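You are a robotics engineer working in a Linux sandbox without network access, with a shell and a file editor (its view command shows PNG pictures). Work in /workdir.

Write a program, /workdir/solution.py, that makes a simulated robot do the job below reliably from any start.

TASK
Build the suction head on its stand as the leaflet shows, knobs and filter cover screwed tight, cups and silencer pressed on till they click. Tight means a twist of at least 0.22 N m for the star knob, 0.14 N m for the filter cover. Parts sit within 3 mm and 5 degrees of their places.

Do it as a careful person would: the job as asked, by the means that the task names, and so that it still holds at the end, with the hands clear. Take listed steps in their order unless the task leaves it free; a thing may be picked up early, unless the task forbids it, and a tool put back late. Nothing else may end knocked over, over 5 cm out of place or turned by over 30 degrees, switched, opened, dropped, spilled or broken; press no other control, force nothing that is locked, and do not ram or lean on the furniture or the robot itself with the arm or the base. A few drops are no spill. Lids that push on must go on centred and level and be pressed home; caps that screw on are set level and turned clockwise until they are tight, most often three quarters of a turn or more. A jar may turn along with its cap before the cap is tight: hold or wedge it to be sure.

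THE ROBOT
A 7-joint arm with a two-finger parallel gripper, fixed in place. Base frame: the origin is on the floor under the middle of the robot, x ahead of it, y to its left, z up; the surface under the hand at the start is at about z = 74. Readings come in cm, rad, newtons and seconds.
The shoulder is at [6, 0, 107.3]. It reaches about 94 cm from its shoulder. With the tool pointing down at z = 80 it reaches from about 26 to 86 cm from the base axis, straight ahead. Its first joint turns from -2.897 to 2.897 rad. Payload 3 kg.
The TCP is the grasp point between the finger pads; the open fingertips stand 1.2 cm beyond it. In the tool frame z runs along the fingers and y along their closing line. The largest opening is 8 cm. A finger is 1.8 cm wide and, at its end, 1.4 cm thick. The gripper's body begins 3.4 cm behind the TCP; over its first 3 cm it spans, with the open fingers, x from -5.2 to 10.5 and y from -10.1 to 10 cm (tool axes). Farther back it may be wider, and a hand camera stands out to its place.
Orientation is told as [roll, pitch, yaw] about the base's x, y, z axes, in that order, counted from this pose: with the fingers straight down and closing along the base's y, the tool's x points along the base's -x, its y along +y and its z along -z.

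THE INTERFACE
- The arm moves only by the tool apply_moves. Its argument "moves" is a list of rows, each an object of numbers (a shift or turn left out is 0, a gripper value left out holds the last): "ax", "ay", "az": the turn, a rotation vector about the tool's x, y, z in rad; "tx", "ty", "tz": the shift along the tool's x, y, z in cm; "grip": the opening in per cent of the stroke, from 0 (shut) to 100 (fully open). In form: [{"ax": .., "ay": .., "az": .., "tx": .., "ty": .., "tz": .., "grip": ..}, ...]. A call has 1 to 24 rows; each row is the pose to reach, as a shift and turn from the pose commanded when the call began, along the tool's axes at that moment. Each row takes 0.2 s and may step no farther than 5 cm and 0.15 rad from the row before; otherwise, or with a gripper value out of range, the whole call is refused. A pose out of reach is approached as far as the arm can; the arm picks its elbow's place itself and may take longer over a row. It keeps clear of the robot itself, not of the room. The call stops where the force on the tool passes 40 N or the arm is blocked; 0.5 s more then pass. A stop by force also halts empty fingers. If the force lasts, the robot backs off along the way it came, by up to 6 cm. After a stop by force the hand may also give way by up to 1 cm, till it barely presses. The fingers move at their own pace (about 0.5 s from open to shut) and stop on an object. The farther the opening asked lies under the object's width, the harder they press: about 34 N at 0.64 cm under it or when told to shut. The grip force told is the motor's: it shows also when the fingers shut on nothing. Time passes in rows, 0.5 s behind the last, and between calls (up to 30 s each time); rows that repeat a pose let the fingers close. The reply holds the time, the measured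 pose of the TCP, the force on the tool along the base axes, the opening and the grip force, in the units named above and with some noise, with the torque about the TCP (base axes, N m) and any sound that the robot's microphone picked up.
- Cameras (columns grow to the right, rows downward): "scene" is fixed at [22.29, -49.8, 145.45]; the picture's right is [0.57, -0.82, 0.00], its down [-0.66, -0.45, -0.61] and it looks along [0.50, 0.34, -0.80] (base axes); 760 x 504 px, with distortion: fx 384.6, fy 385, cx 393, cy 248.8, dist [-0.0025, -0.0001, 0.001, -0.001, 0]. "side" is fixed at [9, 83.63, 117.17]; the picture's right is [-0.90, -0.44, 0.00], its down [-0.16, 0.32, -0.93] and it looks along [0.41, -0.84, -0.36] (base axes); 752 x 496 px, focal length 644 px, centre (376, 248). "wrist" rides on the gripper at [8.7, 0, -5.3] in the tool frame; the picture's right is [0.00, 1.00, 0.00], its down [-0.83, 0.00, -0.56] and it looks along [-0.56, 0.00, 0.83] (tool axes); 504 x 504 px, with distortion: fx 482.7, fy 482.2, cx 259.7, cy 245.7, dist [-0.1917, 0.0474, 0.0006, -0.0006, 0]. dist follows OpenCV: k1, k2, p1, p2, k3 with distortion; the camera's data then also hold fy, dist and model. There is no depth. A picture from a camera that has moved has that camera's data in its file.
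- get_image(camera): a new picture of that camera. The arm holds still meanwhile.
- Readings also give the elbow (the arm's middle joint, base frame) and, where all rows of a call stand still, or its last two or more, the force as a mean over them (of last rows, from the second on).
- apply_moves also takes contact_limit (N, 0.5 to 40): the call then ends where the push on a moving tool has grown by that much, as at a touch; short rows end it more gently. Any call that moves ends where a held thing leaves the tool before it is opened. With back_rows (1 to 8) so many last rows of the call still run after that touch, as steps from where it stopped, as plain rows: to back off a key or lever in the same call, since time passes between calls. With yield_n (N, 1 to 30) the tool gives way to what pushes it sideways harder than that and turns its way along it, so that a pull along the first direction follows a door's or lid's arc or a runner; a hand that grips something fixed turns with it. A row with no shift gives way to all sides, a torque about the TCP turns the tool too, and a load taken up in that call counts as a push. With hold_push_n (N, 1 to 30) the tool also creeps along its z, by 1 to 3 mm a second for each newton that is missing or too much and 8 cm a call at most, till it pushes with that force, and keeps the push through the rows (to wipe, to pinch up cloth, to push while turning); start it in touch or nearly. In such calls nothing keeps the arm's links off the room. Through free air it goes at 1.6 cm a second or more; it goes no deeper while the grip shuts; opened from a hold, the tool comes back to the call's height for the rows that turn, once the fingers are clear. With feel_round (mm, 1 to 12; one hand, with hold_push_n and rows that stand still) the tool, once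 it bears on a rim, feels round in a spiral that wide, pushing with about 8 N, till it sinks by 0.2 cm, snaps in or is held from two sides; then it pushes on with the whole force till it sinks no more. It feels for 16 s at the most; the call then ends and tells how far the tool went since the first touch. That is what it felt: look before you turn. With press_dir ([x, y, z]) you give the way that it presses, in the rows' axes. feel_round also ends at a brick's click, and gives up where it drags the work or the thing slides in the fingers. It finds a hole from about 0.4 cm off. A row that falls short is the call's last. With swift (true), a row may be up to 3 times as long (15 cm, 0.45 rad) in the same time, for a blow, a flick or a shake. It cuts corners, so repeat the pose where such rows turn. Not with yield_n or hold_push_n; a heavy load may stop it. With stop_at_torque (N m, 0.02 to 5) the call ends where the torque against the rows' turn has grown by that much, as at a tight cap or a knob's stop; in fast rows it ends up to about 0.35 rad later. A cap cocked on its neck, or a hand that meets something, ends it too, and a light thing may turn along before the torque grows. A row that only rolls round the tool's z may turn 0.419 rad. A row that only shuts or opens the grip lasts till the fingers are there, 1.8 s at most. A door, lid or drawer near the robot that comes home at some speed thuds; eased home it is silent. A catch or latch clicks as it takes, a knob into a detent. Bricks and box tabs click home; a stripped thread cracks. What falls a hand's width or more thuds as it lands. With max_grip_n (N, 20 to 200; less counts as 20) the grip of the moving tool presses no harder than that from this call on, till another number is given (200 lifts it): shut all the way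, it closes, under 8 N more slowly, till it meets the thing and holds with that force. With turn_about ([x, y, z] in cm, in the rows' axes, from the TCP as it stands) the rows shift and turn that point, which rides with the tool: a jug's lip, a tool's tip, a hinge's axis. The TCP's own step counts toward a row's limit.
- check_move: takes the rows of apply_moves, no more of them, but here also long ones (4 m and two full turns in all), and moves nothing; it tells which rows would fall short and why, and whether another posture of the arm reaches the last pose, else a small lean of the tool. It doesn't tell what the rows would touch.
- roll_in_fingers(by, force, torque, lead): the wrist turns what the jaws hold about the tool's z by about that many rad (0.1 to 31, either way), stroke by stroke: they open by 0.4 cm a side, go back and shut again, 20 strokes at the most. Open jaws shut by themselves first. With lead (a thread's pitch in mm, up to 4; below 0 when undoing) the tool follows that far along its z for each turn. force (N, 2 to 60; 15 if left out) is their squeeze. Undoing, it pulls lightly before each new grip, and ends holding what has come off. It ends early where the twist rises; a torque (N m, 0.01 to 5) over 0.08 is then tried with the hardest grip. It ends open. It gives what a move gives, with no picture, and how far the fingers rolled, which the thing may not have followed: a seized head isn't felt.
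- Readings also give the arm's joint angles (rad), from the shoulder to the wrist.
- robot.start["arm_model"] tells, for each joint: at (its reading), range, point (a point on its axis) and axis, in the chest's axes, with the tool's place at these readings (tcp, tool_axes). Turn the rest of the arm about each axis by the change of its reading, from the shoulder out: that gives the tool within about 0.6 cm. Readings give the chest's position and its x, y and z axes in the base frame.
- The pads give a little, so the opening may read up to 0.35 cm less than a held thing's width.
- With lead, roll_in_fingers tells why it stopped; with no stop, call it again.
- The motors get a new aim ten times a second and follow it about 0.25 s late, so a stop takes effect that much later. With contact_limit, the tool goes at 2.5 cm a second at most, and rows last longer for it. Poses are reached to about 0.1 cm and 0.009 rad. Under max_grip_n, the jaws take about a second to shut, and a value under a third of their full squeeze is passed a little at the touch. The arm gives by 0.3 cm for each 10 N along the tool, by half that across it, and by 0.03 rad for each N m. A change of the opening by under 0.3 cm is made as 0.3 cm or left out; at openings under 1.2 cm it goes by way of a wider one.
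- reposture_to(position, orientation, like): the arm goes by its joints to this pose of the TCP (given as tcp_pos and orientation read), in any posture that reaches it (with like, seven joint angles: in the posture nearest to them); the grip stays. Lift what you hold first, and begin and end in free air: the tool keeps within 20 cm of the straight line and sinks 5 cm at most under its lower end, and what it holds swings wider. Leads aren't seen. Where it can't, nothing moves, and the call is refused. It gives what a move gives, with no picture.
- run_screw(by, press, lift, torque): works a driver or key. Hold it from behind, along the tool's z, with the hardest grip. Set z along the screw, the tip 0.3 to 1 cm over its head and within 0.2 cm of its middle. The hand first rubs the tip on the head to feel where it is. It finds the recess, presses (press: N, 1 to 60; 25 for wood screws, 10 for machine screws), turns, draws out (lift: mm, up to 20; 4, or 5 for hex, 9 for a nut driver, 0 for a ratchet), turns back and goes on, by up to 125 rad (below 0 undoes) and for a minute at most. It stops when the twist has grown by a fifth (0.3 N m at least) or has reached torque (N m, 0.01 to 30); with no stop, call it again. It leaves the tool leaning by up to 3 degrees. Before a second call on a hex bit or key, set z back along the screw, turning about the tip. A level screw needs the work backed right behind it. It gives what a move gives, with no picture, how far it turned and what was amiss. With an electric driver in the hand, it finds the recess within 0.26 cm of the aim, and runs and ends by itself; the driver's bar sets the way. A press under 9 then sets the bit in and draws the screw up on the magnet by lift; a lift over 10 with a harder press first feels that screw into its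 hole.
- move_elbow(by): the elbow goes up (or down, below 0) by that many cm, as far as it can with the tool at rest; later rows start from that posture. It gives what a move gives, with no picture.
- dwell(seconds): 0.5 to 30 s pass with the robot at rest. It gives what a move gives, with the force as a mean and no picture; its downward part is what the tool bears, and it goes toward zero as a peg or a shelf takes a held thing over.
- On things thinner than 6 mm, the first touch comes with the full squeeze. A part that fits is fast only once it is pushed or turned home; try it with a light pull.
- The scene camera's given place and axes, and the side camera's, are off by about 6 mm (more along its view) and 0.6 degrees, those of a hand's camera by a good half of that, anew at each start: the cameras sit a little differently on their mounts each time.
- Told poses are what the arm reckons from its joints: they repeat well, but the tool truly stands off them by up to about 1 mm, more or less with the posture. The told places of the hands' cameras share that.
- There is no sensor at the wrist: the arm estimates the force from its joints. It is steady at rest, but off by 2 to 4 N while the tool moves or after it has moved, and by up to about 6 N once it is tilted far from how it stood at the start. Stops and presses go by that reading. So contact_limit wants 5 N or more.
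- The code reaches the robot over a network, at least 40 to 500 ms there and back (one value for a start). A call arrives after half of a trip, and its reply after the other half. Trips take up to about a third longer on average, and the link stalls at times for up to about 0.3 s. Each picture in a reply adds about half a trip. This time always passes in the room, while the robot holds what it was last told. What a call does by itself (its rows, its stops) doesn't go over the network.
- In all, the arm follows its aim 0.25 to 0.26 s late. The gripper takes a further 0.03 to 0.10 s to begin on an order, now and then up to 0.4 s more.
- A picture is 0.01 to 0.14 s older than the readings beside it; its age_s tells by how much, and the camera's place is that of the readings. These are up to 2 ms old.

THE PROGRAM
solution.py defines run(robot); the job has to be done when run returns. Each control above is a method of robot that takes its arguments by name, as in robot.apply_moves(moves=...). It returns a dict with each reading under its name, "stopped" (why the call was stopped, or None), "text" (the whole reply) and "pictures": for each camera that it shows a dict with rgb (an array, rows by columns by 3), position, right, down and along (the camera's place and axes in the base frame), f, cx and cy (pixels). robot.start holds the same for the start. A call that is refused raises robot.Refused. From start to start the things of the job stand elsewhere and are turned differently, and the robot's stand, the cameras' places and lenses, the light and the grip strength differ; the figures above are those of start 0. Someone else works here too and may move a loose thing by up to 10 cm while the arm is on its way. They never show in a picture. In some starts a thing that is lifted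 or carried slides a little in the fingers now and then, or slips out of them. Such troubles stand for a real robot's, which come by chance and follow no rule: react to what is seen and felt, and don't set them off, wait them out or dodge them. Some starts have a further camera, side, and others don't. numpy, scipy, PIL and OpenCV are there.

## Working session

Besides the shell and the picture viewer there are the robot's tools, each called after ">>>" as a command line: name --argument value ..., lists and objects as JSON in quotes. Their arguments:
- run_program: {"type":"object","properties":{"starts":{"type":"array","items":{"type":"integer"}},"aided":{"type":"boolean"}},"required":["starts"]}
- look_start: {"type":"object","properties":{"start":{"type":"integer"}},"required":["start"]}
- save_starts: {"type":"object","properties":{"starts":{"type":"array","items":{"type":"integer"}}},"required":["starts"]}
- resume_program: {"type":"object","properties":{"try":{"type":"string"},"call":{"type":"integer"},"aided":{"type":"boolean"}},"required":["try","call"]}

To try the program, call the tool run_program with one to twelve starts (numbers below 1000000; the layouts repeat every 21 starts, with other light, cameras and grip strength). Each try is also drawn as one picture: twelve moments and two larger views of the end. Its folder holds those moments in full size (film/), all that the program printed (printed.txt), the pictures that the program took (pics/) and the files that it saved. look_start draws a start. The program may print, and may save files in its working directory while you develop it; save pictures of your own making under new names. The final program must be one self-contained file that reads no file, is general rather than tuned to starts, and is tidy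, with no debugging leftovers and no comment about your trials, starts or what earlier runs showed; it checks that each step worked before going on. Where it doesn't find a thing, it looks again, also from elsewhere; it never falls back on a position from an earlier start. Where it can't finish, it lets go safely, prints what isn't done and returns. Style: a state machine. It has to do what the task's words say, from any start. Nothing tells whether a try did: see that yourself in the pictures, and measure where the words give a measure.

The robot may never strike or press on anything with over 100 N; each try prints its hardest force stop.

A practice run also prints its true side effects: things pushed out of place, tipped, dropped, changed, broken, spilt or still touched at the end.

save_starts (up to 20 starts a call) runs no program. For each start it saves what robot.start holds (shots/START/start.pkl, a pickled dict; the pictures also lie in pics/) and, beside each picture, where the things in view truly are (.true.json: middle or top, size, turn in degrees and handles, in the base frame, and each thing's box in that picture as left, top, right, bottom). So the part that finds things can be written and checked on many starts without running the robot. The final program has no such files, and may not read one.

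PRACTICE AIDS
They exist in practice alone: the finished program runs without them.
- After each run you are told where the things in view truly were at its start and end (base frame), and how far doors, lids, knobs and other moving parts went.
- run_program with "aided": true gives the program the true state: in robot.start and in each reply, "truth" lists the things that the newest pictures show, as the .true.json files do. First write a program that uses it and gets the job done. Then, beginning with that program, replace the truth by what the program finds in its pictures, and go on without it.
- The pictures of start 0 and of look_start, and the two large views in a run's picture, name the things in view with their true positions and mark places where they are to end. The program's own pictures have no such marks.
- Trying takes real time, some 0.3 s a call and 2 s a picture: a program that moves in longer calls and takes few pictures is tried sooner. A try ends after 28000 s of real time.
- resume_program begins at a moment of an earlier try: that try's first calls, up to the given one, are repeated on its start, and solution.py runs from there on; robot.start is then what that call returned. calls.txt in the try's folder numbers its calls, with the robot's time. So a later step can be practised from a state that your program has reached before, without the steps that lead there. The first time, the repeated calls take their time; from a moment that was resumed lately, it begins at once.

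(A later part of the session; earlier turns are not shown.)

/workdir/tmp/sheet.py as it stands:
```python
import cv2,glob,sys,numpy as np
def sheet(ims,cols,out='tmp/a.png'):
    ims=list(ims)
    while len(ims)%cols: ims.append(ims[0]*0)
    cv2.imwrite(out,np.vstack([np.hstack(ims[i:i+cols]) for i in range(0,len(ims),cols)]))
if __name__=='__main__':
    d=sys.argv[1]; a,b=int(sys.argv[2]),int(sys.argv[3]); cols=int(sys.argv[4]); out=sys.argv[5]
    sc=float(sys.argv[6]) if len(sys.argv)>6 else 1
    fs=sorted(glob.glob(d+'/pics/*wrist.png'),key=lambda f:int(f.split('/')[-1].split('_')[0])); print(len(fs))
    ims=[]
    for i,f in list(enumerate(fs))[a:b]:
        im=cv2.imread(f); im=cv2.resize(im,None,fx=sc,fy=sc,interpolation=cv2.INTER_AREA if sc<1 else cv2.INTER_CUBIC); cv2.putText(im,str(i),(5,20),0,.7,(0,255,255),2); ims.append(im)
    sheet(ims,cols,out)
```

```bash
cd /workdir; cat src/f_plan.py
```

```text
# ---------------------------------------------------------------- keeping clear

STANDOFF = 7.5
HOVER = 3.0
PICK_LEANS = (0.0, 0.15, -0.15, 0.3, -0.3, -0.42, -0.48, -0.53, 0.45, 0.6, 0.75, 0.85, 0.92)
MOST_FITTING_LEAN = 0.35


@functools.lru_cache(200)
def hand_rims(opening):
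    """Points along the hand's edges, in the tool frame."""
    return np.vstack([points for box in fingers(opening).solids for points in (box.corners, box.lines[0])]
                     + [points for box in HAND_BODY.solids for points in (box.corners, box.lines[0][::3])])


class Room:
    """What is in the hand's way: the table, the boards on it, and a cloud of points on everything else."""

    FAR = 3.0

    def __init__(self, level, boards=(), cloud=np.zeros((0, 3))):
        self.level, self.boards, self.cloud = level, boards, cloud

    def near(self, point, radius=32.0):
        near = np.hypot(self.cloud[:, 0] - point[0], self.cloud[:, 1] - point[1]) < radius
        return Room(self.level, [board for board in self.boards if board.off_board(point) < radius], self.cloud[near])

    def headroom(self, points):
        """How far the lowest of points lies above the table or a board."""
        heights = points[:, 2] - self.level
        low = heights < heights.min() + BOARD_TOP
        for board in self.boards:
            over = board.off_board(points[low]) < 0.2
            if over.any():
                heights = np.append(heights, points[low][over, 2].min() - self.level - BOARD_TOP)
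        return heights.min()

    def clearance(self, pose, opening, load=None):
        """The least gap in cm between the room and the hand, with its load (a part in the tool frame)."""
        opening = round(opening, 1)
        least = min(self.FAR, self.headroom(pose(hand_rims(opening))) + 0.3)
        local = pose.inv(self.cloud)
        for shape in (fingers(opening), HAND_BODY):
            least = min(least, shape.nearest(local, least))
        if load:
            lowest = self.headroom((pose @ load.pose)(load.shape.corners))
            least = min(least, 0.4 + min(lowest, load.shape.nearest(load.pose.inv(local), least)))
        return least

    def arm_clearance(self, points, axes):
        """The same for the wrist and forearm, from the joints' points and axes."""
        elbow, wrist, last = points[3], points[5], points[6]
        balls = [wrist, last, wrist + 7.0 * axes[5], wrist - 7.0 * axes[5], *np.linspace(elbow, wrist, 5)[:-1]]
        high = self.cloud[self.cloud[:, 2] > min(ball[2] for ball in balls) - 10.0]
        return min(np.linalg.norm(high - ball, axis=1).min(initial=ball[2] - self.level) for ball in balls) - 6.5


@dataclass
class Grip:
    """A way to take a part."""

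    part: Part
    tool: Pose
    opening: float

    @property
    def held(self):
        return self.part.placed(self.tool.inv)

    @property
    def way(self):
        held = self.held
        return [(self.tool, self.opening, None)] + [(self.tool.back(d), self.opening, held) for d in (2.0, 4.5, STANDOFF)]


def lean_on(held):
    """The tool's lean when the held part is upright."""
    return np.arctan2(held.pose.axis[0], -held.pose.axis[2])


def loose_opening(kind):
    return kind.width + 0.8


def plain_styles(standing):
    """The usual ways to hold a part: roll about its axis, lean, the TCP's offsets along and across it, and the fingers' margin."""
    rolls = np.arange(12) * np.pi / 12 if standing else (0.0, 0.25, -0.25)
    return itertools.product(rolls, PICK_LEANS, (0.0, 0.3) if standing else (0.0, 0.3, 0.6, -0.5), (0.0,), (0.7, 0.4))


def cramped_styles(standing):
    """A scatter of other ways, for parts that are hard to get at."""
    roll = np.pi / 2 if standing else 0.35
    return np.random.default_rng(0).uniform([-roll, -0.6, -1.9, -0.9, 0.3], [roll, 1.05, 0.7, 0.9, 0.55], (5000, 5))


def grips(part, room, styles):
    """The ways to close the pads on a part with the hand clear of the table: (cost, grip)."""
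    kind, axis = part.kind, part.pose.axis
    ends = [end for end in (part, part.flipped()) if end.pose.axis[2] > -0.99] if kind.two_way else [part]
    contact = np.linspace(*kind.band, 40)
    for (roll, lean, along, across, margin), side in itertools.product(styles(abs(axis[2]) > 0.99), (0.0, np.pi)):
        R, opening = turn(axis * roll) @ tool_axes(bearing(axis) + side, lean), round(kind.width + 2 * margin, 1)
        for end, post in itertools.product(ends, kind.posts):
            tool = Pose(R, end.pose([post, 0.0, kind.hold + along]) + across * np.cross(R[:, 1], axis))
            tool = tool.shifted(UP * max(0.0, 0.15 - room.headroom(tool(hand_rims(opening)))))
            x, y, z = (tool.inv(end.pose([post, 0.0, 0.0])) + np.outer(contact, end.pose.axis @ R)).T
            length = ((np.abs(x) < 0.75) & (z > -0.7) & (z < FINGERTIP - 0.1)).mean() * np.ptp(kind.band)
            if length > 0.5:
                cost = 0.8 * abs(along) + abs(across) + 2.0 * (max(0.0, 1.0 - length) + 0.7 - margin + abs(R[2, 1]))
                yield cost, Grip(end, tool.shifted(y[0] * R[:, 1]), opening)


def settled(part, tilt, level):
    """A part after it has come to rest at that tilt."""
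    axis = np.cos(np.radians(tilt)) * UP + np.sin(np.radians(tilt)) * heading(bearing(part.pose.axis))
    return resting(part.kind, turn_onto(part.pose.axis, axis) @ part.pose.R, part.middle, level)


def rest(held, tilt):
    """The best lean of the tool for setting the held part down at that tilt: (cost, lean), or None."""
    return resting_lean(held.kind, round(lean_on(held), 2), *held.pose.p[[0, 2]].round(2), tilt)


@functools.lru_cache(4000)
def resting_lean(kind, upright, x, z, tilt):
    held = Part(kind, Pose(tool_axes(0.0, upright).T, [x, 0.0, z]))
    sole = kind.shape.corners[kind.shape.corners[:, 2] < 0.01, 1].max()
    steady = 0.4 * np.arctan2(sole, kind.shape.middle[2]) if tilt == 0 else 0.4
    for slack, side, way in itertools.product(np.arange(0.0, steady, 0.03), (1, -1), (1, -1)):
        lean = upright + way * np.radians(tilt) + side * slack
        if abs(lean) < 1.2 and setting_down(held, tool_axes(0.0, lean), np.zeros(3))(hand_rims(FULL_OPENING))[:, 2].min() > 0.1:
            return 1.5 * slack / steady, lean
    return None


def setting_down(held, R, spot):
    """The tool pose with axes R at which the held part touches the table at spot."""
    return resting(held.kind, R @ held.pose.R, spot, spot[2]).pose @ held.pose.inv


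class Planner:
    """Finds tool poses and ways that the arm reaches and that keep clear of a room."""

    def __init__(self, arm):
        self.arm = arm
        self.kinematics = Kinematics(arm.robot.start)

    def postures(self, poses, seed=None):
        """Joint angles for the poses, and how much room each leaves to the joints' ends (below 0: out of reach)."""
        R, p = np.array([pose.R for pose in poses]), np.array([pose.p for pose in poses])
        q, reached = self.kinematics.solve(R, p, seed)
        ease = np.minimum(q - self.kinematics.low, self.kinematics.high - q)
        ease[:, 3] -= np.where(q[:, 3] < 1.5, 0.35, 0.0)
        hand = np.stack([p + R @ point for point in ([0, 0, 0], [11, 0, -6], [0, 10, -7], [0, -10, -7])], 1)
        off_trunk = np.linalg.norm((hand - self.kinematics.shoulder)[..., :2], axis=2).min(1) > 16.0
        return q, np.where(reached & off_trunk, ease.min(1) - 0.15, -1.0)

    def arm_clearance(self, room, q):
        _, _, points, axes = self.kinematics.forward(q[None])
        return room.arm_clearance(points[0], axes[0])

    def awkwardness(self, tool):
        """How far the camera is turned from facing away from the robot, in rad."""
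        return abs(wrap(bearing(tool.R[:, 1]) - np.pi / 2 - bearing(tool.p - self.kinematics.shoulder)))

    def workable(self, room, options):
        """Of options (cost, way, answer), the answers whose way is clear and in reach, the good ones first.

        A way is a list of (tool pose, opening, load) that begins at the tightest place."""
        options = sorted(options, key=first)
        for start in range(0, len(options), 60):
            batch, passed = options[start:start + 60], []
            q, ease = self.postures([way[i][0] for _, way, _ in batch for i in (0, -1)])
            for (cost, way, answer), joints, spare in zip(batch, q[::2], ease.reshape(-1, 2).min(1)):
                least = Room.FAR if spare > 0 else 0.0
                for step in way:
                    least = min(least, room.clearance(*step)) if least > 0.3 else least
                if least > 0.3:
                    passed.append((cost + 1.5 * max(0.0, 1.2 - least) + 2.0 * max(0.0, 0.3 - spare), joints, answer))
            yield from (answer for _, joints, answer in sorted(passed, key=first) if self.arm_clearance(room, joints) > 0.5)

    def picks(self, room, part, price, styles=plain_styles):
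        """The workable grips on a part; price(held) adds to their cost, or rules them out with None."""
        options, room = [], room.near(part.middle, 40.0)
        for cost, grip in grips(part, room.near(part.middle, 15.0), styles):
            extra = price(grip.held)
            if extra is not None:
                options.append((cost + extra + 0.15 * self.awkwardness(grip.tool), grip.way, grip))
        for grip in self.workable(room, options):
            own = grip.held.skin()
            if min(HAND_BODY.distance(own).min(), fingers(grip.opening).distance(own).min()) > 0.15:
                yield grip

    def fitting(self, room, held, target, rise):
        """A tool pose that holds a part at target and can come down to it from rise, or None."""
        options = []
        for yaw in np.arange(0, 2 * np.pi, np.pi if held.kind is ARM else np.pi / 12):
            tool = target @ Pose(turn_z(yaw)) @ held.pose.inv
            way = [(tool.shifted(height * UP), loose_opening(held.kind), None) for height in (0.0, rise)]
            options.append((0.3 * self.awkwardness(tool), way, tool))
        return next(self.workable(room, options), None)

    def parkings(self, room, held, tilt, spots):
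        """The tool poses that set a part down at that tilt on one of spots."""
        options, found = [], rest(held, tilt)
        for (rank, spot), yaw in itertools.product(enumerate(spots if found else ()), np.arange(12) * np.pi / 6):
            tool, opening = setting_down(held, tool_axes(yaw, found[1]), spot), loose_opening(held.kind)
            way = [(tool, opening, None), (tool.shifted(2.0 * UP), opening, held), (tool.back(STANDOFF), opening, None)]
            askew = angle_between(held.placed(tool).pose.axis, spot * [1, 1, 0]) if tilt % 180 else 0.0
            options.append((0.3 * rank + 0.6 * self.awkwardness(tool) + 1.0 * askew, way, tool))
        return self.workable(room, options)

    def viewpoint(self, room, target, distance, yaw, lean, lowest=0.0):
        """A tool pose near that yaw and lean from which the camera looks at target, or None."""
        turns = sorted(itertools.product(np.arange(-12, 12) * np.pi / 12, np.arange(-0.3, 0.91, 0.15)),
                       key=lambda way: 0.4 * abs(way[0]) + abs(way[1] - lean))
        poses = []
        for swing, tip in turns:
            R = tool_axes(yaw + swing, tip)
            p = target - R @ (LENS + distance * SIGHT_LINE)
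            poses.append(Pose(R, p - R @ SIGHT_LINE * min(0.0, p[2] - lowest) / (R @ SIGHT_LINE)[2]))
        for some in (poses[:20], poses[20:]):
            for pose, q, ease in zip(some, *self.postures(some)):
                if ease > 0.1 and min(room.clearance(pose, FULL_OPENING), self.arm_clearance(room, q)) > 2.0:
                    return pose
        return None

    def route(self, room, goal, opening, load=None):
        """Poses that lead to goal: up, across by the joints, and down, as low as is clear; or None."""
        start = self.arm.aim
        for height in room.level + np.array([0.0, 10.0, 15.0, 20.0, 25.0, 32.0, 40.0]):
            up, over = (pose.shifted(UP * max(0.0, height - pose.p[2])) for pose in (start, goal))
            (q_up,), (ease_up,) = self.postures([up], [self.arm.joints])
            (q_over,), (ease_over,) = self.postures([over])
            if up.p[2] > start.p[2] and ease_up < -0.5 or ease_over < -0.5:
                continue
            q = q_up + np.outer(np.linspace(0, 1, 120), q_over - q_up)
            R, p, _, _ = self.kinematics.forward(q)
            across, q_across = [up], []
            for i in range(1, len(q) - 1):
                if len(between(across[-1], Pose(R[i + 1], p[i + 1]))) > 1:
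                    across.append(Pose(R[i], p[i]))
                    q_across.append(q[i])
            way = []
            for pose in [up, *across, over, goal]:
                way += between(way[-1] if way else start, pose)
            margins = [min(2.5, 0.4 * min(gap(pose, start), gap(pose, goal)) - 0.3) for pose in way]
            if (all(margin < 0 or room.clearance(pose, opening, load) > margin for pose, margin in zip(way, margins))
                    and all(self.arm_clearance(room, q) > 0.5 for q in q_across)):
                return way
        return None


@dataclass
class Move:
    """A part to be taken with a grip and brought to a seat, or else set down at a tilt on one of spots."""

    part: Part
    grip: Grip
    seat: Seat = None
    tilt: float = 0.0
    spots: list = ()


def price_of_fitting(held):
    """What it costs to fit a part that is held like this, or None if that won't do."""
    lean, bar = lean_on(held), abs(bearing(held.pose.p))
    if abs(lean) <= MOST_FITTING_LEAN and (held.kind is not ARM or bar < 1.05):
        return 3.0 * abs(lean) + bar * (held.kind is ARM)
    return None


def price_of_resting(tilt, held):
    """The same for setting it down at that tilt."""
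    found = rest(held, tilt)
    return found and found[0] + 0.5 * abs(lean_on(held)) * (tilt == 0)


class Strategy:
    """Chooses the next move."""

    def __init__(self, planner, bench):
        self.planner, self.bench = planner, bench

    def room_without(self, part):
        return self.bench.room([other for other in self.bench.loose if other is not part])

    def to_seat(self, part, seat):
        """The move that brings a part straight to its seat, or None."""
        room, target = self.room_without(part), self.bench.seated(seat, seat.rest).pose
        for grip in itertools.islice(self.planner.picks(room, part, price_of_fitting), 20):
            if self.planner.fitting(room, grip.held, target, seat.entry - seat.rest + HOVER):
                return Move(part, grip, seat)
        return None

    def parking(self, room, held, tilt, spots):
        """A tool pose that sets a part down so that it can be set upright from there, or None."""
        upright = functools.partial(price_of_resting, 0)
        for tool in itertools.islice(self.planner.parkings(room, held, tilt, spots), 20):
            if tilt in (0, 180) or any(self.planner.picks(room, settled(held.placed(tool), tilt, room.level), upright)):
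                return tool
        return None

    def to_table(self, part, styles=plain_styles, shun=None):
        """The move that sets a part down in the open, as near to upright as can be, or None."""
        room, spots = self.room_without(part), self.bench.parking_spots(part, shun)
        for tilt in (tilt for tilt in part.kind.tilts if tilt < np.degrees(part.tilt) + 35):
            for grip in itertools.islice(self.planner.picks(room, part, functools.partial(price_of_resting, tilt), styles), 3):
                if self.parking(room, grip.held, tilt, spots):
                    return Move(part, grip, tilt=tilt, spots=spots)
        return None

    def making_room(self, part, styles):
        """The move that takes a neighbour out of the way to a part, or None."""
        others = {other: Room(0.0, (), other.skin()) for other in self.bench.loose if other is not part}
        crowds = [[other for other, room in others.items() if min(room.clearance(*step) for step in grip.way) < 0.35]
                  for grip in itertools.islice(self.planner.picks(self.bench.room([]), part, lambda held: 0.0, styles), 30)]
        for other in dict.fromkeys(itertools.chain(*sorted(crowds, key=len))):
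            move = self.to_table(other, shun=part.middle) or self.to_table(other, cramped_styles, part.middle)
            if move:
                return move
        return None

    def freeing(self, parts):
        """The move that does most to bring one of the parts into the open, or None."""
        for styles, plan, part in itertools.product((plain_styles, cramped_styles), (self.to_table, self.making_room), parts):
            move = plan(part, styles)
            if move:
                return move
        return None

    def rescue(self):
        """The move that fetches a part which the finished head would shut in, or None."""
        room = self.bench.room(self.bench.finished_head())
        return self.freeing([part for part in self.bench.loose if part.kind is not ARM
                             and self.bench.stand.off_board(part.middle) < 20.0
                             and not any(self.planner.picks(room, part, lambda held: 0.0))])

    def toward(self, seat):
        """The next move toward filling a seat, or None."""
        parts = sorted((part for part in self.bench.loose if part.kind is seat.kind),
                       key=lambda part: self.bench.stand.off_board(part.middle))
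        return next(filter(None, (self.to_seat(part, seat) for part in parts)), None) or self.freeing(parts)
```

```bash
cd /workdir; cat tmp/R.sh tmp/L.sh tmp/HD.py; tmp/R.sh 017
```

```text
#!/bin/bash
for d in /workdir/runs/$1_*; do echo "== $(basename $d) $(tail -1 $d/log.txt | sed 's/  */ /g') feel $(grep -c 'feel_round' $d/log.txt) $(grep CHOOSE $d/log.txt | tail -1 | sed 's/.*cpu/cpu/')"; grep -E '!!!' $d/log.txt | sed 's/  */ /g' | cut -c1-150; done
#!/bin/bash
# L.sh run from to : compact log
awk -v a=$2 -v b=$3 '$1>=a && $1<=b' /workdir/runs/$1/log.txt | sed 's/      \. apply//; s/hold_push_n/hp/; s/stop_at_torque/st/; s/contact_limit/cl/; s/the force on the tool changed by as much as was asked/TOUCH/; s/the torque grew by the amount asked/TORQUE/' | { if [ -z "$4" ]; then sed 's/ q \[[^]]*\]//'; else cat; fi; } | sed 's/  */ /g' | cut -d' ' -f1,2,4- | cut -c1-220
import H,glob,time,pickle
from H import *
from sheet import sheet
load=H._load
def overlay(v,things,z=2,crop=None,centre=None,col=(255,0,255)):
    im=cv2.resize(((v.photo.rgb[:,:,::-1]/255.)**.75*255).astype(np.uint8),None,fx=z,fy=z,interpolation=cv2.INTER_CUBIC)
    for t in things:
        pts,_=t.edges(v.pose.p); uv=v.pixels(pts[v.shows(pts)])
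        for u in uv: cv2.circle(im,tuple(np.round(((u+.5)*z-.5)*8).astype(int)),6,col,-1,cv2.LINE_AA,3)
    if crop:
        c=(v.pixels(things[0].middle if centre is None else centre)+.5)*z
        im=cv2.getRectSubPix(im,(crop,crop),tuple(c))
    return im
def files(run,tag): return sorted(glob.glob(f'/workdir/runs/{run}/{tag}_*.pk'))
== 017_start1  849 1783.6 END 20 setbacks 2 feel 8 cpu 164 mem 614
 248 527.6 !!! grasp Setback('the cross arm has slipped out') 
 509 1103.2 !!! grasp Setback('the spring has slipped out') 
== 017_start13  147 380.0 END 1 setbacks 4 feel 0 cpu 89 mem 505
 144 380.0 !!! align Setback('the filter element sits badly in the fingers') 
 145 380.0 !!! park Setback('the filter element sits badly in the fingers') 
 146 380.0 !!! park Setback('the filter element sits badly in the fingers') 
 147 380.0 !!! park Setback('the filter element sits badly in the fingers') 
== 017_start15  766 1592.9 END 20 setbacks 0 feel 7 cpu 103 mem 510
== 017_start4  156 313.3 END 1 setbacks 4 feel 0 cpu 80 mem 523
 153 313.3 !!! align Setback('the filter element sits badly in the fingers') 
 154 313.3 !!! park Setback('the filter element sits badly in the fingers') 
 155 313.3 !!! park Setback('the filter element sits badly in the fingers') 
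 156 313.3 !!! park Setback('the filter element sits badly in the fingers') 
== 017_start5  178 397.7 END 1 setbacks 4 feel 0 cpu 103 mem 547
 175 397.7 !!! park Setback('the filter element sits badly in the fingers') 
 176 397.7 !!! park Setback('the filter element sits badly in the fingers') 
 177 397.7 !!! park Setback('the filter element sits badly in the fingers') 
 178 397.7 !!! park Setback('the filter element sits badly in the fingers') 
== 017_start9  126 264.3 END 1 setbacks 4 feel 0 cpu 80 mem 506
 123 264.3 !!! park Setback('the filter element sits badly in the fingers') 
 124 264.3 !!! park Setback('the filter element sits badly in the fingers') 
 125 264.3 !!! park Setback('the filter element sits badly in the fingers') 
 126 264.3 !!! park Setback('the filter element sits badly in the fingers') 
```

View /workdir/runs/017_start1/film.png

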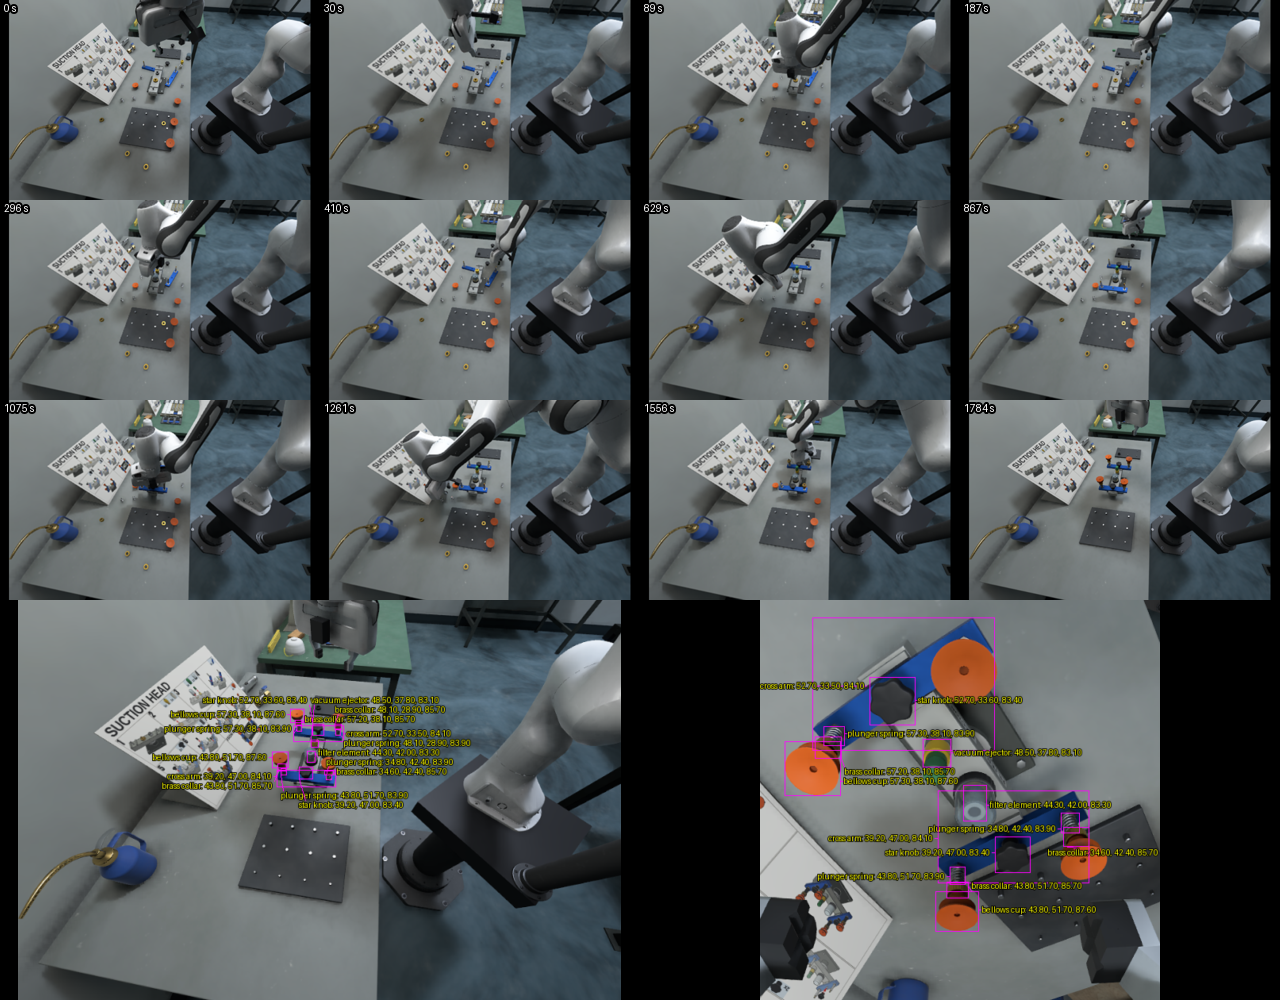

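```bash
cd /workdir; tmp/L.sh 017_start1 236 252; echo ...; tmp/L.sh 017_start1 498 512; grep -n -i "force on the tool pass\|passes\|blocked\|40 N\|too much" runs/017_start1/log.txt runs/017_start15/log.txt | head; cat runs/017_start1/log.txt | grep -o '\] [a-z][a-z ]*$' | sort | uniq -c
```

```text
 236 11 {'cl': 5.0} [73.72 31.19 78.4 ] F [ 1. 0. -1.] Mz 0.10 w 0.97 g 40 row 11: TOUCH
 237 1 [73.71 31.17 78.39] F [ 0. -0. -1.] Mz 0.11 w 1.77 g 0 
 238 5 [74.71 29.23 85.54] F [ 0. -0. -1.] Mz 0.03 w 1.77 g 0 
 239 relocated 0.82 cross arm [67.27 32. 77.12] t0 moved [ 0.08 -0.03 0. ] true-est [-0.07 0.1 -0.02] tilt 0
 239 CHOOSE cpu 83 mem 543
 239 >> cross arm [67.27 32. 77.12] t0 to seat yaw/lean [-0.11 -0. ] open 2.4
 239 APPROACH 
 240 11 [73.64 31.17 85.84] F [ 0. 1. -1.] Mz 0.07 w 2.36 g 0 
 241 relocated 0.76 cross arm [67.26 32.03 77.12] t0 moved [-0.01 0.03 0. ] true-est [-0.06 0.07 -0.02] tilt 0
 241 GRASP 
 242 1 [73.64 31.16 85.83] F [ 0. 1. -1.] Mz 0.09 w 2.36 g 0 
 243 8 {'cl': 7.0} [73.65 31.15 81.86] F [ 2. 1. -1.] Mz 0.13 w 2.36 g 0 
 244 14 {'cl': 7.0} [73.72 31.27 79.84] F [0. 0. 0.] Mz 0.14 w 2.36 g 0 
 245 11 {'cl': 7.0} [73.71 31.19 78.27] F [ 2. 0. -1.] Mz 0.10 w 2.36 g 0 
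 246 1 [73.71 31.18 78.28] F [ 2. 0. -1.] Mz 0.06 w 0.97 g 40 
 247 1 [73.7 31.19 78.31] F [ 2. -0. -2.] Mz 0.08 w 0.97 g 40 
 248 5 [73.6 31.19 84.81] F [-0. 0. -1.] Mz 0.07 w 0.00 g 31 row 5: the held thing left the tool
 248 !!! grasp Setback('the cross arm has slipped out') 
 248 RECOVER 
 248 SURVEY 
 249 13 [ 64.43 -1.77 107.08] F [ 0. -0. 0.] Mz 0.01 w 7.99 g 0 
 251 8 [ 51.55 10.52 107. ] F [-0. -0. 0.] Mz 0.05 w 7.99 g 0 
...
 498 1 [38.91 47.16 84.47] F [ 0. -0. -0.] Mz 0.16 w 4.37 g 0 
 498 CHECK_SCREW 
 499 4 [38.86 47.13 88.95] F [ 0. 0. -1.] Mz 0.00 w 4.37 g 0 
 500 seen_at star knob 8.0 0.59
 500 seen_at star knob 8.92 0.23
 500 CHOOSE cpu 122 mem 595
 500 >> spring [44.75 58.3 75.35] t0 to seat yaw/lean [0.78 0.15] open 2.9
 500 APPROACH 
 501 20 [45.54 59.08 83.94] F [-0. -1. 1.] Mz -0.06 w 2.87 g 0 
 502 relocated 0.72 spring [44.76 58.31 75.35] t0 moved [ 0.01 0.01 -0. ] true-est [-0.06 -0.01 -0.05] tilt 0
 502 GRASP 
 503 1 [45.51 59.04 83.9 ] F [-0. -2. 1.] Mz -0.03 w 2.87 g 0 
 504 9 {'cl': 7.0} [45.1 58.66 79.88] F [ 0. -1. -0.] Mz -0.01 w 2.87 g 0 
 505 14 {'cl': 7.0} [44.93 58.47 77.97] F [ 1. -1. -0.] Mz 0.01 w 2.87 g 0 
 506 11 {'cl': 7.0} [44.74 58.4 76.48] F [ 0. 0. -1.] Mz 0.16 w 2.87 g 0 
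 507 1 [44.75 58.39 76.49] F [ 1. 0. -1.] Mz 0.17 w 1.36 g 40 
 508 1 [44.76 58.39 76.6 ] F [-0. 0. -1.] Mz 0.14 w 1.36 g 40 
 509 5 [45.53 59.15 83.89] F [-0. -1. -1.] Mz 0.10 w 0.00 g 32 row 5: the held thing left the tool
 509 !!! grasp Setback('the spring has slipped out') 
 509 RECOVER 
 509 SURVEY 
 510 21 [ 67.42 -4.07 107.08] F [ 1. -1. -1.] Mz 0.07 w 8.01 g 0 
 512 8 [ 53.31 8.45 107.07] F [ 0. -0. -1.] Mz 0.15 w 8.01 g 0 
runs/017_start1/log.txt:524: 456 1009.2       . apply 22 {'hold_push_n': 4.0, 'stop_at_torque': 0.32} [39.51 47.64 84.64] F [ 4.  2. -0.] Mz 0.10 w 3.37 g 40 q [ 0.7  0.5  0.3  2.1 -0.2  0.6 -0.1] row 15: the force on the tool passed its limit at 42 N (the readings are from after the stop)
runs/017_start15/log.txt:395: 324  710.5       . apply 22 {'hold_push_n': 4.0, 'stop_at_torque': 0.32} [52.31 33.08 85.31] F [-3. -2.  4.] Mz -0.01 w 3.30 g 34 q [ 0.4  0.4  0.2  2.1 -0.2  0.6 -0.2] row 15: the force on the tool passed its limit at 40 N (the readings are from after the stop)
runs/017_start15/log.txt:458: 376  812.7       . feel : [20.39, 13.51, 133.3] | joints allow a turn about the tool's z of: [2.793, -4.363] | the tool went since the first touch: [0.01, 0.11, -0.02] | chest position: [-0.01, -0.03, 107.29] | chest axes: [[1.0, 0.0, 0.0], [0.0, 1.0, 0.0003], [0.0, -0.0003, 1.0]] | stops so far: 1, the hardest at 40 N
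runs/017_start15/log.txt:588: 491 1043.4       . feel e the first touch: [-0.07, -0.02, -3.56] | chest position: [0.02, -0.01, 107.31] | chest axes: [[1.0, 0.0, 0.0], [0.0, 1.0, 0.0], [0.0, 0.0, 1.0]] | stops so far: 1, the hardest at 40 N | stopped in row 3: it sank and bears again, or is held from two sides; the commanded pose is now the measured one
runs/017_start15/log.txt:619: 511 1083.8       . feel e the first touch: [-0.03, -0.07, -3.52] | chest position: [0.02, -0.01, 107.31] | chest axes: [[1.0, 0.0, 0.0], [0.0, 1.0, 0.0], [0.0, 0.0, 1.0]] | stops so far: 1, the hardest at 40 N | stopped in row 3: it sank and bears again, or is held from two sides; the commanded pose is now the measured one
runs/017_start15/log.txt:650: 531 1127.3       . feel first touch: [-0.08, -0.09, 0.01] | chest position: [0.02, -0.02, 107.31] | chest axes: [[1.0, -0.0001, 0.0], [0.0001, 1.0, 0.0], [0.0, 0.0, 1.0]] | stops so far: 1, the hardest at 40 N | stopped in row 3: it sank and bears again, or is held from two sides; the commanded pose is now the measured one
runs/017_start15/log.txt:711: 571 1203.3       . feel nce the first touch: [-0.04, 0.0, -0.93] | chest position: [0.02, -0.01, 107.31] | chest axes: [[1.0, 0.0, 0.0], [0.0, 1.0, 0.0], [0.0, 0.0, 1.0]] | stops so far: 1, the hardest at 40 N | stopped in row 3: it sank and bears again, or is held from two sides; the commanded pose is now the measured one
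runs/017_start15/log.txt:800: 629 1312.0       . feel  first touch: [-0.02, -0.14, 0.0] | chest position: [0.02, -0.01, 107.31] | chest axes: [[1.0, -0.0001, 0.0], [0.0001, 1.0, 0.0], [0.0, 0.0, 1.0]] | stops so far: 1, the hardest at 40 N | stopped in row 3: it sank and bears again, or is held from two sides; the commanded pose is now the measured one
runs/017_start15/log.txt:867: 673 1412.9       . feel 2.61, 15.01, 131.11] | joints allow a turn about the tool's z of: [2.618, -4.014] | the tool went since the first touch: [-0.04, 0.1, -0.01] | chest position: [-0.01, -0.03, 107.31] | chest axes: [[1.0, 0.0, 0.0003], [0.0, 1.0, 0.0002], [-0.0003, -0.0002, 1.0]] | stops so far: 1, the hardest at 40 N
```

```bash
cd /workdir; grep -h "in_hand" runs/01[57]_*/log.txt | sed 's/  */ /g' | cut -c1-200 | awk '{k=$5" "$6; print}' | sort -k5,5 -s | cut -d' ' -f4- | head -130
```

```text
in_hand 0.78 collar foot [-0.62 -0.03 1.36] change [-0.12 -0.03 -0. ] [ 0. -0. 0.] true-est [-0.12 0.03 0.13] tilt 1
in_hand 0.80 collar foot [-0.1 0. 1.36] change [-0.15 0. -0. ] [ 0. -0. -0.] true-est [-0.1 0.05 0.07] tilt 0
in_hand 0.78 collar foot [-0.62 -0. 1.5 ] change [-0.1 -0. -0. ] [0. 0. 0.] true-est [-0.1 0.02 0.04] tilt 0
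in_hand 0.78 collar foot [-0.07 -0.03 1.43] change [-0.1 -0.03 -0. ] [-0. 0. 0.] true-est [-0.09 0.04 -0.05] tilt 0
in_hand 0.70 collar foot [-0.41 0.03 1.53] change [-0.17 0.03 -0. ] [-0. -0. -0.] true-est [-0.22 -0.09 0.04] tilt 1
in_hand 0.78 collar foot [-0.14 0.01 1.44] change [-0.14 0.01 -0. ] [0. 0. 0.] true-est [-0.21 -0.13 -0.11] tilt 0
in_hand 0.70 collar foot [-0.22 -0.01 1.59] change [-0.15 -0.01 -0. ] [-0. -0. 0.] true-est [-0.21 -0.18 -0.1 ] tilt 0
in_hand 0.70 collar foot [-0.13 -0. 1.66] change [-0.12 -0. -0. ] [ 0. -0. -0.] true-est [-0.19 -0.2 -0.01] tilt 2
in_hand 0.78 collar foot [ 0.02 -0. 1.82] change [ 0. -0. 0.49] [ 0. -0. -0.] true-est [-0.08 -0.03 0.09] tilt 1
in_hand 0.78 collar foot [-0.04 -0.04 1.23] change [-0. -0.04 0. ] [-0. 0. -0.] true-est [-0.07 0.07 0.01] tilt 0
in_hand 0.73 collar foot [-0.05 -0.06 1.3 ] change [-0. -0.06 0. ] [-0. 0. 0.] true-est [-0.05 0.02 -0.07] tilt 0
in_hand 0.83 collar foot [-0.94 0. 1.36] change [-0. 0. -0.] [-0. 0. -0.] true-est [ 0.01 0.07 -0.05] tilt 0
in_hand 0.74 collar foot [ 0.01 -0.03 1.35] change [-0. -0.03 -0. ] [-0. 0. -0.] true-est [-0.04 0.02 -0.02] tilt 0
in_hand 0.80 collar foot [0.44 0.02 1.48] change [ 0. 0.02 -0. ] [ 0. -0. -0.] true-est [-0.09 -0.1 -0.06] tilt 0
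in_hand 0.79 collar foot [ 0.04 -0.01 1.38] change [ 0. -0.01 -0. ] [ 0. -0. 0.] true-est [-0.12 -0.03 -0.08] tilt 1
in_hand 0.77 collar foot [-0.02 -0.01 1.31] change [-0. -0.01 0. ] [-0. 0. -0.] true-est [ 0.03 0. -0.08] tilt 1
in_hand 0.74 collar foot [-0.03 -0.03 1.33] change [-0. -0.03 -0. ] [-0. 0. -0.] true-est [-0.05 -0.09 0. ] tilt 0
in_hand 0.82 collar foot [-0.91 -0.01 1.3 ] change [-0. -0.01 -0. ] [-0. -0. -0.] true-est [ 0.05 -0.01 0.03] tilt 0
in_hand 0.80 collar foot [-0.72 0.02 1.38] change [-0. 0.02 -0. ] [0. 0. 0.] true-est [ 0.02 -0.06 0.04] tilt 0
in_hand 0.76 collar foot [-0.54 0.01 1.7 ] change [-0.05 0.01 0.17] [-0. -0. -0.] true-est [0.13 0.07 0.22] tilt 1
in_hand 0.56 cross arm foot [ 6.36 -0.45 4.25] change [-0.09 -0.03 -0. ] [ 0. -0.02 -0. ] true-est [-0.03 0.05 -0.02] tilt 0
in_hand 0.54 cross arm foot [4.94 0.22 6. ] change [-0.04 -0.03 -0.02] [ 0. -0.02 0. ] true-est [0. 0.03 0.02] tilt 0
in_hand 0.50 cross arm foot [ 5.53 -3.41 4.27] change [-0.1 -0.13 -0. ] [ 0. -0.02 -0.01] true-est [-0.06 0.05 -0.09] tilt 1
in_hand 0.49 cross arm foot [6.36 0.34 4.15] change [-0.14 0.06 -0. ] [ 0. -0.04 0. ] true-est [-0.03 -0.08 -0.05] tilt 1
in_hand 0.55 cross arm foot [ 6.56 -0.04 4.15] change [ 0.05 -0.04 -0.09] [-0. 0.02 0. ] true-est [-0.14 0. -0.16] tilt 0
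in_hand 0.63 cross arm foot [ 2.63 -5.23 5.14] change [ 0.06 -0.1 -0.17] [ 0. 0. -0.] true-est [ 0.01 0.12 -0.23] tilt 1
in_hand 0.64 cross arm foot [6.6 0.11 4.14] change [ 0.07 -0.03 -0.2 ] [-0. 0.02 0. ] true-est [-0.04 -0.01 -0.2 ] tilt 0
in_hand 0.64 cross arm foot [ 6.51 -0.44 4.1 ] change [ 0.05 -0.01 -0.23] [-0. 0.02 -0. ] true-est [-0.08 0.01 -0.33] tilt 0
in_hand 0.61 cross arm foot [4.82 1.22 5.95] change [ 0.03 -0.01 -0.16] [-0. -0. 0.] true-est [-0.06 -0.04 -0.23] tilt 1
in_hand 0.40 cup foot [-0.16 -0.03 2.48] change [-0.18 -0.03 -0. ] [-0. 0. 0.] true-est [-0.09 0.06 0.09] tilt 0
in_hand 0.45 cup foot [-0.01 -0.19 2.41] change [-0.05 -0.19 0. ] [-0. -0. -0.] true-est [0.14 0.2 0.01] tilt 0
in_hand 0.50 cup foot [-0.1 0.01 2.51] change [-0.1 0.01 -0. ] [-0. 0. -0.] true-est [ 0. -18.98 -3.87] tilt 0
in_hand 0.53 cup foot [-1.68 -0.09 1.87] change [ 0. -0.09 0. ] [-0. 0. -0.] true-est [ 9.4 -22.78 6.74] tilt 0
in_hand 0.49 cup foot [-0. -0.06 2.5 ] change [-0.01 -0.06 0. ] [-0. 0. -0.] true-est [ -0.17 -18.74 -3.86] tilt 0
in_hand 0.58 cup foot [-0.15 0.02 2.61] change [-0.16 0.02 -0. ] [ 0. -0. -0.] true-est [-0.23 -0.02 -0.04] tilt 1
in_hand 0.52 cup foot [-0.16 -0.1 2.51] change [-0.12 -0.1 -0. ] [-0. 0. 0.] true-est [-13.16 -0.22 -3.87] tilt 0
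in_hand 0.52 cup foot [-0.15 -0.13 2.74] change [-0.15 -0.13 -0. ] [-0. -0. -0.] true-est [ -0.23 -19.02 -3.97] tilt 0
in_hand 0.53 cup foot [-0.11 0.03 2.54] change [-0.1 0.03 -0. ] [ 0. -0. -0.] true-est [-0.12 -0.21 -0.07] tilt 0
in_hand 0.51 cup foot [0.02 0.01 2.54] change [-0. 0.01 0. ] [ 0. 0. -0.] true-est [-21.44 9.49 -16.29] tilt 0
in_hand 0.50 cup foot [ 0. -0. 2.34] change [ 0. -0. 0.] [-0. -0. -0.] true-est [-0.02 0.03 -0.02] tilt 0
in_hand 0.45 cup foot [0.03 0.01 2.31] change [-0. 0.01 -0. ] [-0. 0. -0.] true-est [22.54 -4.15 -3.81] tilt 0
in_hand 0.55 cup foot [ 0.02 -0. 2.64] change [ 0. -0. -0.] [ 0. -0. 0.] true-est [-0. 0.04 -0.02] tilt 1
in_hand 0.48 cup foot [-0.67 -0.01 2.42] change [-0. -0.01 -0. ] [-0. 0. -0.] true-est [-0.12 0.01 -0.1 ] tilt 1
in_hand 0.56 cup foot [ 0.42 -0.01 2.49] change [ 0. -0.01 -0. ] [-0. 0. 0.] true-est [-0.11 -0.03 -0.03] tilt 1
in_hand 0.54 cup foot [-0. 0.02 2.71] change [-0. 0.02 0. ] [ 0. 0. -0.] true-est [-9.19 -9.43 -3.93] tilt 0
in_hand 0.38 cup foot [-0.96 -0.02 2.11] change [ 0.09 -0.02 -0.19] [-0. 0. -0.] true-est [-18.2 -4.45 -6.97] tilt 0
in_hand 0.48 cup foot [ 0.01 -0.02 2.54] change [ 0. -0.02 -0. ] [-0. 0. -0.] true-est [ -1.21 6.28 -16.3 ] tilt 0
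in_hand 0.52 cup foot [-2.07 -0.03 1.84] change [-0.22 -0.03 0.19] [-0. -0. -0.] true-est [-0.07 -0.11 0.29] tilt 1
in_hand 0.55 cup foot [ 0. -0.01 2.51] change [ 0. -0.01 -0. ] [-0. 0. 0.] true-est [-0.05 -0.06 -0.06] tilt 0
in_hand 0.50 cup foot [-0.02 0. 2.46] change [-0. 0. -0.] [-0. 0. -0.] true-est [-18.54 -18.56 -7.61] tilt 0
in_hand 0.74 ejector foot [ 0.01 -0.05 3.19] change [-0.12 -0.05 -0. ] [ 0. 0. -0.] true-est [-0.14 0.05 0. ] tilt 0
in_hand 0.75 ejector foot [-0.22 0.03 3.12] change [-0.17 0.03 -0. ] [ 0. -0. 0.] true-est [-0.28 -0.18 -0.03] tilt 0
in_hand 0.76 ejector foot [-0.03 -0.07 3.08] change [-0. -0.07 -0. ] [ 0. -0. -0.] true-est [-0.16 -0.06 -0. ] tilt 0
in_hand 0.67 ejector foot [ 0. -0.02 3.17] change [-0. -0.02 0. ] [-0. -0. -0.] true-est [-0.13 -0. 0.02] tilt 1
in_hand 0.74 ejector foot [-0.06 -0.02 3.2 ] change [-0. -0.02 0. ] [-0. -0. -0.] true-est [-0.01 -0.06 -0.06] tilt 0
in_hand 0.58 ejector foot [-2.55 0.05 -0.45] change [-0. 0.05 0. ] [-0. 0. 0.] true-est [ 0.04 -0.13 -0.14] tilt 91
in_hand 0.79 ejector foot [-3.25 0.04 1.47] change [-0. 0.04 0. ] [0. 0. 0.] true-est [ 0.05 -0.07 -0.05] tilt 91
in_hand 0.73 ejector foot [-0.02 0.02 3.15] change [-0. 0.02 -0. ] [ 0. -0. 0.] true-est [ 0.01 -0.15 -0.15] tilt 0
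in_hand 0.77 ejector foot [-0.03 0.03 3.13] change [-0. 0.03 0. ] [ 0. -0. 0.] true-est [-0.07 -0.04 0.1 ] tilt 0
in_hand 0.73 ejector foot [ 0.05 -0. 3.24] change [-0. -0. 0.] [ 0. -0. -0.] true-est [-0. 0.01 -0.03] tilt 1
in_hand 0.28 filter element foot [-0.17 -0.01 2.18] change [-0.21 -0.01 -0. ] [ 0. 0. -0.] true-est [-0.24 0.11 0.16] tilt 1
in_hand 0.56 filter cover foot [-0.05 0.02 3.28] change [-0.07 0.02 -0. ] [ 0. 0. -0.] 
in_hand 0.34 filter element foot [-0.19 -0.02 2.16] change [-0.19 -0.02 -0. ] [ 0. -0. 0.] true-est [-0.26 -0.16 -0.03] tilt 0
in_hand 0.44 filter cover foot [-0.13 0.06 3.4 ] change [-0.11 0.06 -0. ] [-0. 0. -0.] 
in_hand 0.33 filter element foot [-0. -0.04 2.28] change [ 0. -0.04 0. ] [ 0. -0. 0.] true-est [-0.01 0.01 0.01] tilt 1
in_hand 0.53 filter cover foot [-0.04 -0.02 3.55] change [-0. -0.02 0. ] [-0. -0. -0.] 
in_hand 0.13 filter element foot [ 0.03 -0.07 2.17] change [-0. -0.07 -0. ] [ 0. -0. -0.] true-est [ 0.04 0.02 -0.09] tilt 0
in_hand 0.14 filter element foot [ 0.03 -0.07 2.17] change [-0. -0.01 -0. ] [-0. -0. 0.] true-est [ 0.03 0.03 -0.09] tilt 0
in_hand 0.14 filter element foot [ 0.03 -0.07 2.17] change [-0. 0. 0.] [-0. -0. 0.] true-est [ 0.03 0.03 -0.09] tilt 0
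in_hand 0.14 filter element foot [ 0.03 -0.08 2.17] change [-0. -0. -0.] [-0. -0. 0.] true-est [ 0.03 0.03 -0.09] tilt 0
in_hand 0.55 filter element foot [-0.63 0.03 2.13] change [ 0. 0.03 -0. ] [ 0. -0. 0.] true-est [-0.02 -0.09 -0.14] tilt 0
in_hand 0.57 filter cover foot [-0.02 -0.01 3.26] change [ 0. -0.01 -0. ] [-0. -0. -0.] 
in_hand 0.24 filter element foot [-0.02 0.01 2.15] change [-0. 0.01 -0. ] [ 0. -0. 0.] true-est [ 0.07 -0.08 -0.05] tilt 0
in_hand 0.24 filter element foot [-0.02 0.01 2.15] change [-0. -0. -0.] [ 0. -0. 0.] true-est [ 0.07 -0.08 -0.05] tilt 0
in_hand 0.24 filter element foot [-0.02 -0. 2.15] change [-0. -0.01 -0. ] [ 0. -0. 0.] true-est [ 0.07 -0.07 -0.05] tilt 0
in_hand 0.25 filter element foot [-0.02 -0. 2.15] change [-0. -0. -0.] [ 0. -0. 0.] true-est [ 0.06 -0.07 -0.05] tilt 0
in_hand 0.58 filter element foot [2.19 0.01 0.36] change [-0. 0.01 -0. ] [ 0. -0. -0.] true-est [-0.03 0.02 -0.05] tilt 90
in_hand 0.19 filter element foot [-1.16 -0.01 1.32] change [-0. -0.01 0. ] [0. 0. 0.] true-est [-0.1 -0.04 -0.08] tilt 90
in_hand 0.18 filter element foot [-1.16 -0.01 1.32] change [-0. -0. 0.] [0. 0. 0.] true-est [-0.1 -0.04 -0.08] tilt 90
in_hand 0.19 filter element foot [-1.16 -0.01 1.33] change [-0. -0. 0.] [0. 0. 0.] true-est [-0.09 -0.04 -0.08] tilt 90
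in_hand 0.18 filter element foot [-1.17 -0.01 1.33] change [-0. 0. 0.] [0. 0. 0.] true-est [-0.09 -0.04 -0.08] tilt 90
in_hand 0.04 filter element foot [0.87 0.03 1.77] change [-0.16 0.03 -0.32] [-0. 0. 0.] true-est [ 0.08 0.15 -0.33] tilt 0
in_hand 0.00 filter element foot [0.87 0.01 1.77] change [-0. -0.02 0. ] [ 0. -0. -0.] true-est [ 0.06 0.16 -0.23] tilt 0
in_hand 0.03 filter element foot [0.87 0. 1.77] change [-0. -0.01 0. ] [ 0. -0. -0.] true-est [ 0.05 0.16 -0.23] tilt 0
in_hand 0.02 filter element foot [0.87 0.01 1.77] change [-0. 0.01 0. ] [-0. -0. 0.] true-est [ 0.06 0.16 -0.23] tilt 0
in_hand 0.68 silencer foot [-1.82 -0.02 0.82] change [-0.07 -0.02 -0. ] [ 0. -0. 0.] 
in_hand 0.76 silencer foot [-1.51 0.06 1.51] change [-0.13 0.06 -0. ] [ 0. -0. 0.] 
in_hand 0.70 silencer foot [-0.15 -0.01 2.23] change [-0.08 -0.01 -0. ] [-0. 0. -0.] 
in_hand 0.73 silencer foot [1.59 0.08 0.38] change [-0.28 0.08 -0. ] [-0. 0. 0.] 
in_hand 0.74 silencer foot [-1.56 0.02 1.49] change [-0.23 0.02 -0. ] [0. 0. 0.] 
in_hand 0.64 silencer foot [-0.2 0.02 2.13] change [-0.22 0.02 -0. ] [-0. 0. 0.] 
in_hand 0.71 silencer foot [-1.47 -0.01 1.42] change [-0. -0.01 0. ] [0. 0. 0.] 
in_hand 0.75 silencer foot [ 0.05 -0.05 2.25] change [ 0. -0.05 0. ] [-0. 0. 0.] 
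in_hand 0.78 silencer foot [1.38 0. 0.69] change [ 0.09 0. -0.17] [-0. 0. -0.] 
in_hand 0.66 silencer foot [-1.4 0.01 1.41] change [ 0. 0.01 -0. ] [ 0. -0. 0.] 
in_hand 0.72 silencer foot [0.04 0. 2.16] change [0. 0. 0.] [ 0. -0. 0.] 
in_hand 0.70 silencer foot [0.05 0.01 0.62] change [-0.29 0.01 0.18] [0. 0. 0.] 
in_hand 0.64 spring foot [-0.47 0.03 2.41] change [-0.11 0.03 -0. ] [-0. -0. -0.] true-est [-0.01 -0.03 -0.01] tilt 0
in_hand 0.63 spring foot [-0.16 -0.01 2.06] change [-0.21 -0.01 -0. ] [-0. 0. -0.] true-est [ 0.04 0.08 -0.01] tilt 0
in_hand 0.63 spring foot [-0.08 0.03 2.19] change [-0.09 0.03 -0. ] [-0. 0. 0.] true-est [ 0.08 -0.02 -0.01] tilt 0
in_hand 0.60 spring foot [-0.07 -0.01 2.25] change [-0.09 -0.01 -0. ] [-0. 0. 0.] true-est [0. 0.1 0. ] tilt 0
in_hand 0.52 spring foot [ 1.22 -0.01 1.99] change [-0. -0.01 -0. ] [ 0. 0. -0.] true-est [ 0.05 -0.01 -0.03] tilt 0
in_hand 0.56 spring foot [-0.23 0.05 2.08] change [-0.29 0.05 -0. ] [0. 0. 0.] true-est [-0.27 -0.09 0.04] tilt 0
in_hand 0.65 spring foot [-1.15 0.06 1.63] change [ 0. 0.06 -0. ] [ 0. -0. 0.] true-est [ 0.04 -0.05 -0.06] tilt 0
in_hand 0.60 spring foot [0.11 0.12 2.06] change [-0.24 0.12 -0. ] [-0. -0. 0.] true-est [-0.18 -0.1 -0.12] tilt 0
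in_hand 0.60 spring foot [-0.06 0.06 2.09] change [-0.09 0.06 0. ] [ 0. -0. 0.] true-est [-0.19 -0.14 -0.05] tilt 0
in_hand 0.47 spring foot [-0.2 -0.07 2.06] change [-0.19 -0.07 -0. ] [-0. 0. 0.] true-est [-0.24 -0.12 0. ] tilt 0
in_hand 0.57 spring foot [-0.13 0.02 2.09] change [-0.14 0.02 -0. ] [ 0. -0. 0.] true-est [-0.12 -0.18 -0.05] tilt 0
in_hand 0.67 spring foot [-0.31 0.01 2.08] change [-0. 0.01 -0. ] [ 0. -0. 0.] true-est [-0.19 -0.11 -0.03] tilt 0
in_hand 0.58 spring foot [-0.28 -0.01 1.81] change [ 0.04 -0.01 -0.24] [-0. 0. -0.] true-est [-0.06 -0.04 -0.26] tilt 0
in_hand 0.60 spring foot [-0.33 -0.02 2.11] change [-0.05 -0.01 0.3 ] [-0. 0. -0.] true-est [-0.1 -0.02 -0.14] tilt 0
in_hand 0.63 spring foot [0.03 0.01 1.86] change [ 0. 0.01 -0.25] [-0. -0. 0.] true-est [ 0.03 0.05 -0.31] tilt 0
in_hand 0.63 spring foot [-0.03 0.01 2.29] change [0. 0.01 0.2 ] [-0. 0. 0.] true-est [-0.02 0.05 0.1 ] tilt 0
in_hand 0.54 spring foot [-0.02 0.02 2.14] change [-0. 0.02 -0. ] [ 0. -0. 0.] true-est [-0.12 -0.07 -0.05] tilt 0
in_hand 0.69 spring foot [-1.04 -0. 1.49] change [ 0.11 -0. -0.17] [0. 0. 0.] true-est [-0.02 -0.1 -0.26] tilt 1
in_hand 0.60 spring foot [0.06 0.01 2.06] change [-0. 0.01 0. ] [-0. 0. 0.] true-est [ 0.02 0.01 -0.07] tilt 0
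in_hand 0.47 spring foot [-0.03 0.01 1.85] change [-0. 0.01 -0.25] [-0. -0. 0.] true-est [ 0.1 0.01 -0.31] tilt 0
in_hand 0.60 spring foot [ 0.04 -0. 2.13] change [-0. -0. -0.] [-0. 0. -0.] true-est [-0.02 0.03 -0.07] tilt 0
in_hand 0.60 spring foot [0.03 0.02 2.42] change [-0. 0.02 0.3 ] [0. 0. 0.] true-est [-0.03 -0.04 0.26] tilt 0
in_hand 0.60 spring foot [-0.29 0. 1.94] change [0. 0. 0.] [ 0. -0. 0.] true-est [-0.13 -0.04 0.08] tilt 0
in_hand 0.49 spring foot [ 0.62 -0.02 1.94] change [-0. -0.02 0. ] [-0. 0. 0.] true-est [0.05 0.25 0.01] tilt 0
in_hand 0.67 star knob foot [-0.06 -0.02 2.48] change [-0.09 -0.02 -0. ] [-0. 0. -0.01] true-est [-0. 0.07 0.03] tilt 0
in_hand 0.75 star knob foot [-0.19 -0.06 2.62] change [-0.14 -0.06 -0. ] [-0. 0. 0.01] true-est [-0.21 0.04 0.1 ] tilt 0
in_hand 0.70 star knob foot [-0.16 0.02 2.69] change [-0.16 0.02 -0. ] [-0. -0. 0.02] true-est [-0.26 -0.19 0.01] tilt 0
in_hand 0.65 star knob foot [-0.18 0.06 2.57] change [-0.18 0.06 -0. ] [ 0. -0. 0.01] true-est [-0.21 -0.25 -0.04] tilt 0
in_hand 0.65 star knob foot [ 0.01 -0.04 2.59] change [-0. -0.04 -0. ] [ 0. 0. -0.] true-est [-0.03 0.09 -0.02] tilt 0
in_hand 0.72 star knob foot [ 0.07 -0.07 2.62] change [-0. -0.07 -0. ] [-0. 0. -0.01] true-est [-0.03 0.02 0.03] tilt 0
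in_hand 0.69 star knob foot [-0.02 -0.03 2.47] change [-0. -0.03 -0. ] [ 0. 0. -0.] true-est [-0.06 -0.05 -0.1 ] tilt 0
in_hand 0.67 star knob foot [0.37 0.01 2.45] change [-0. 0.01 0. ] [ 0. -0. 0.] true-est [-0.07 -0.06 -0.07] tilt 0
```

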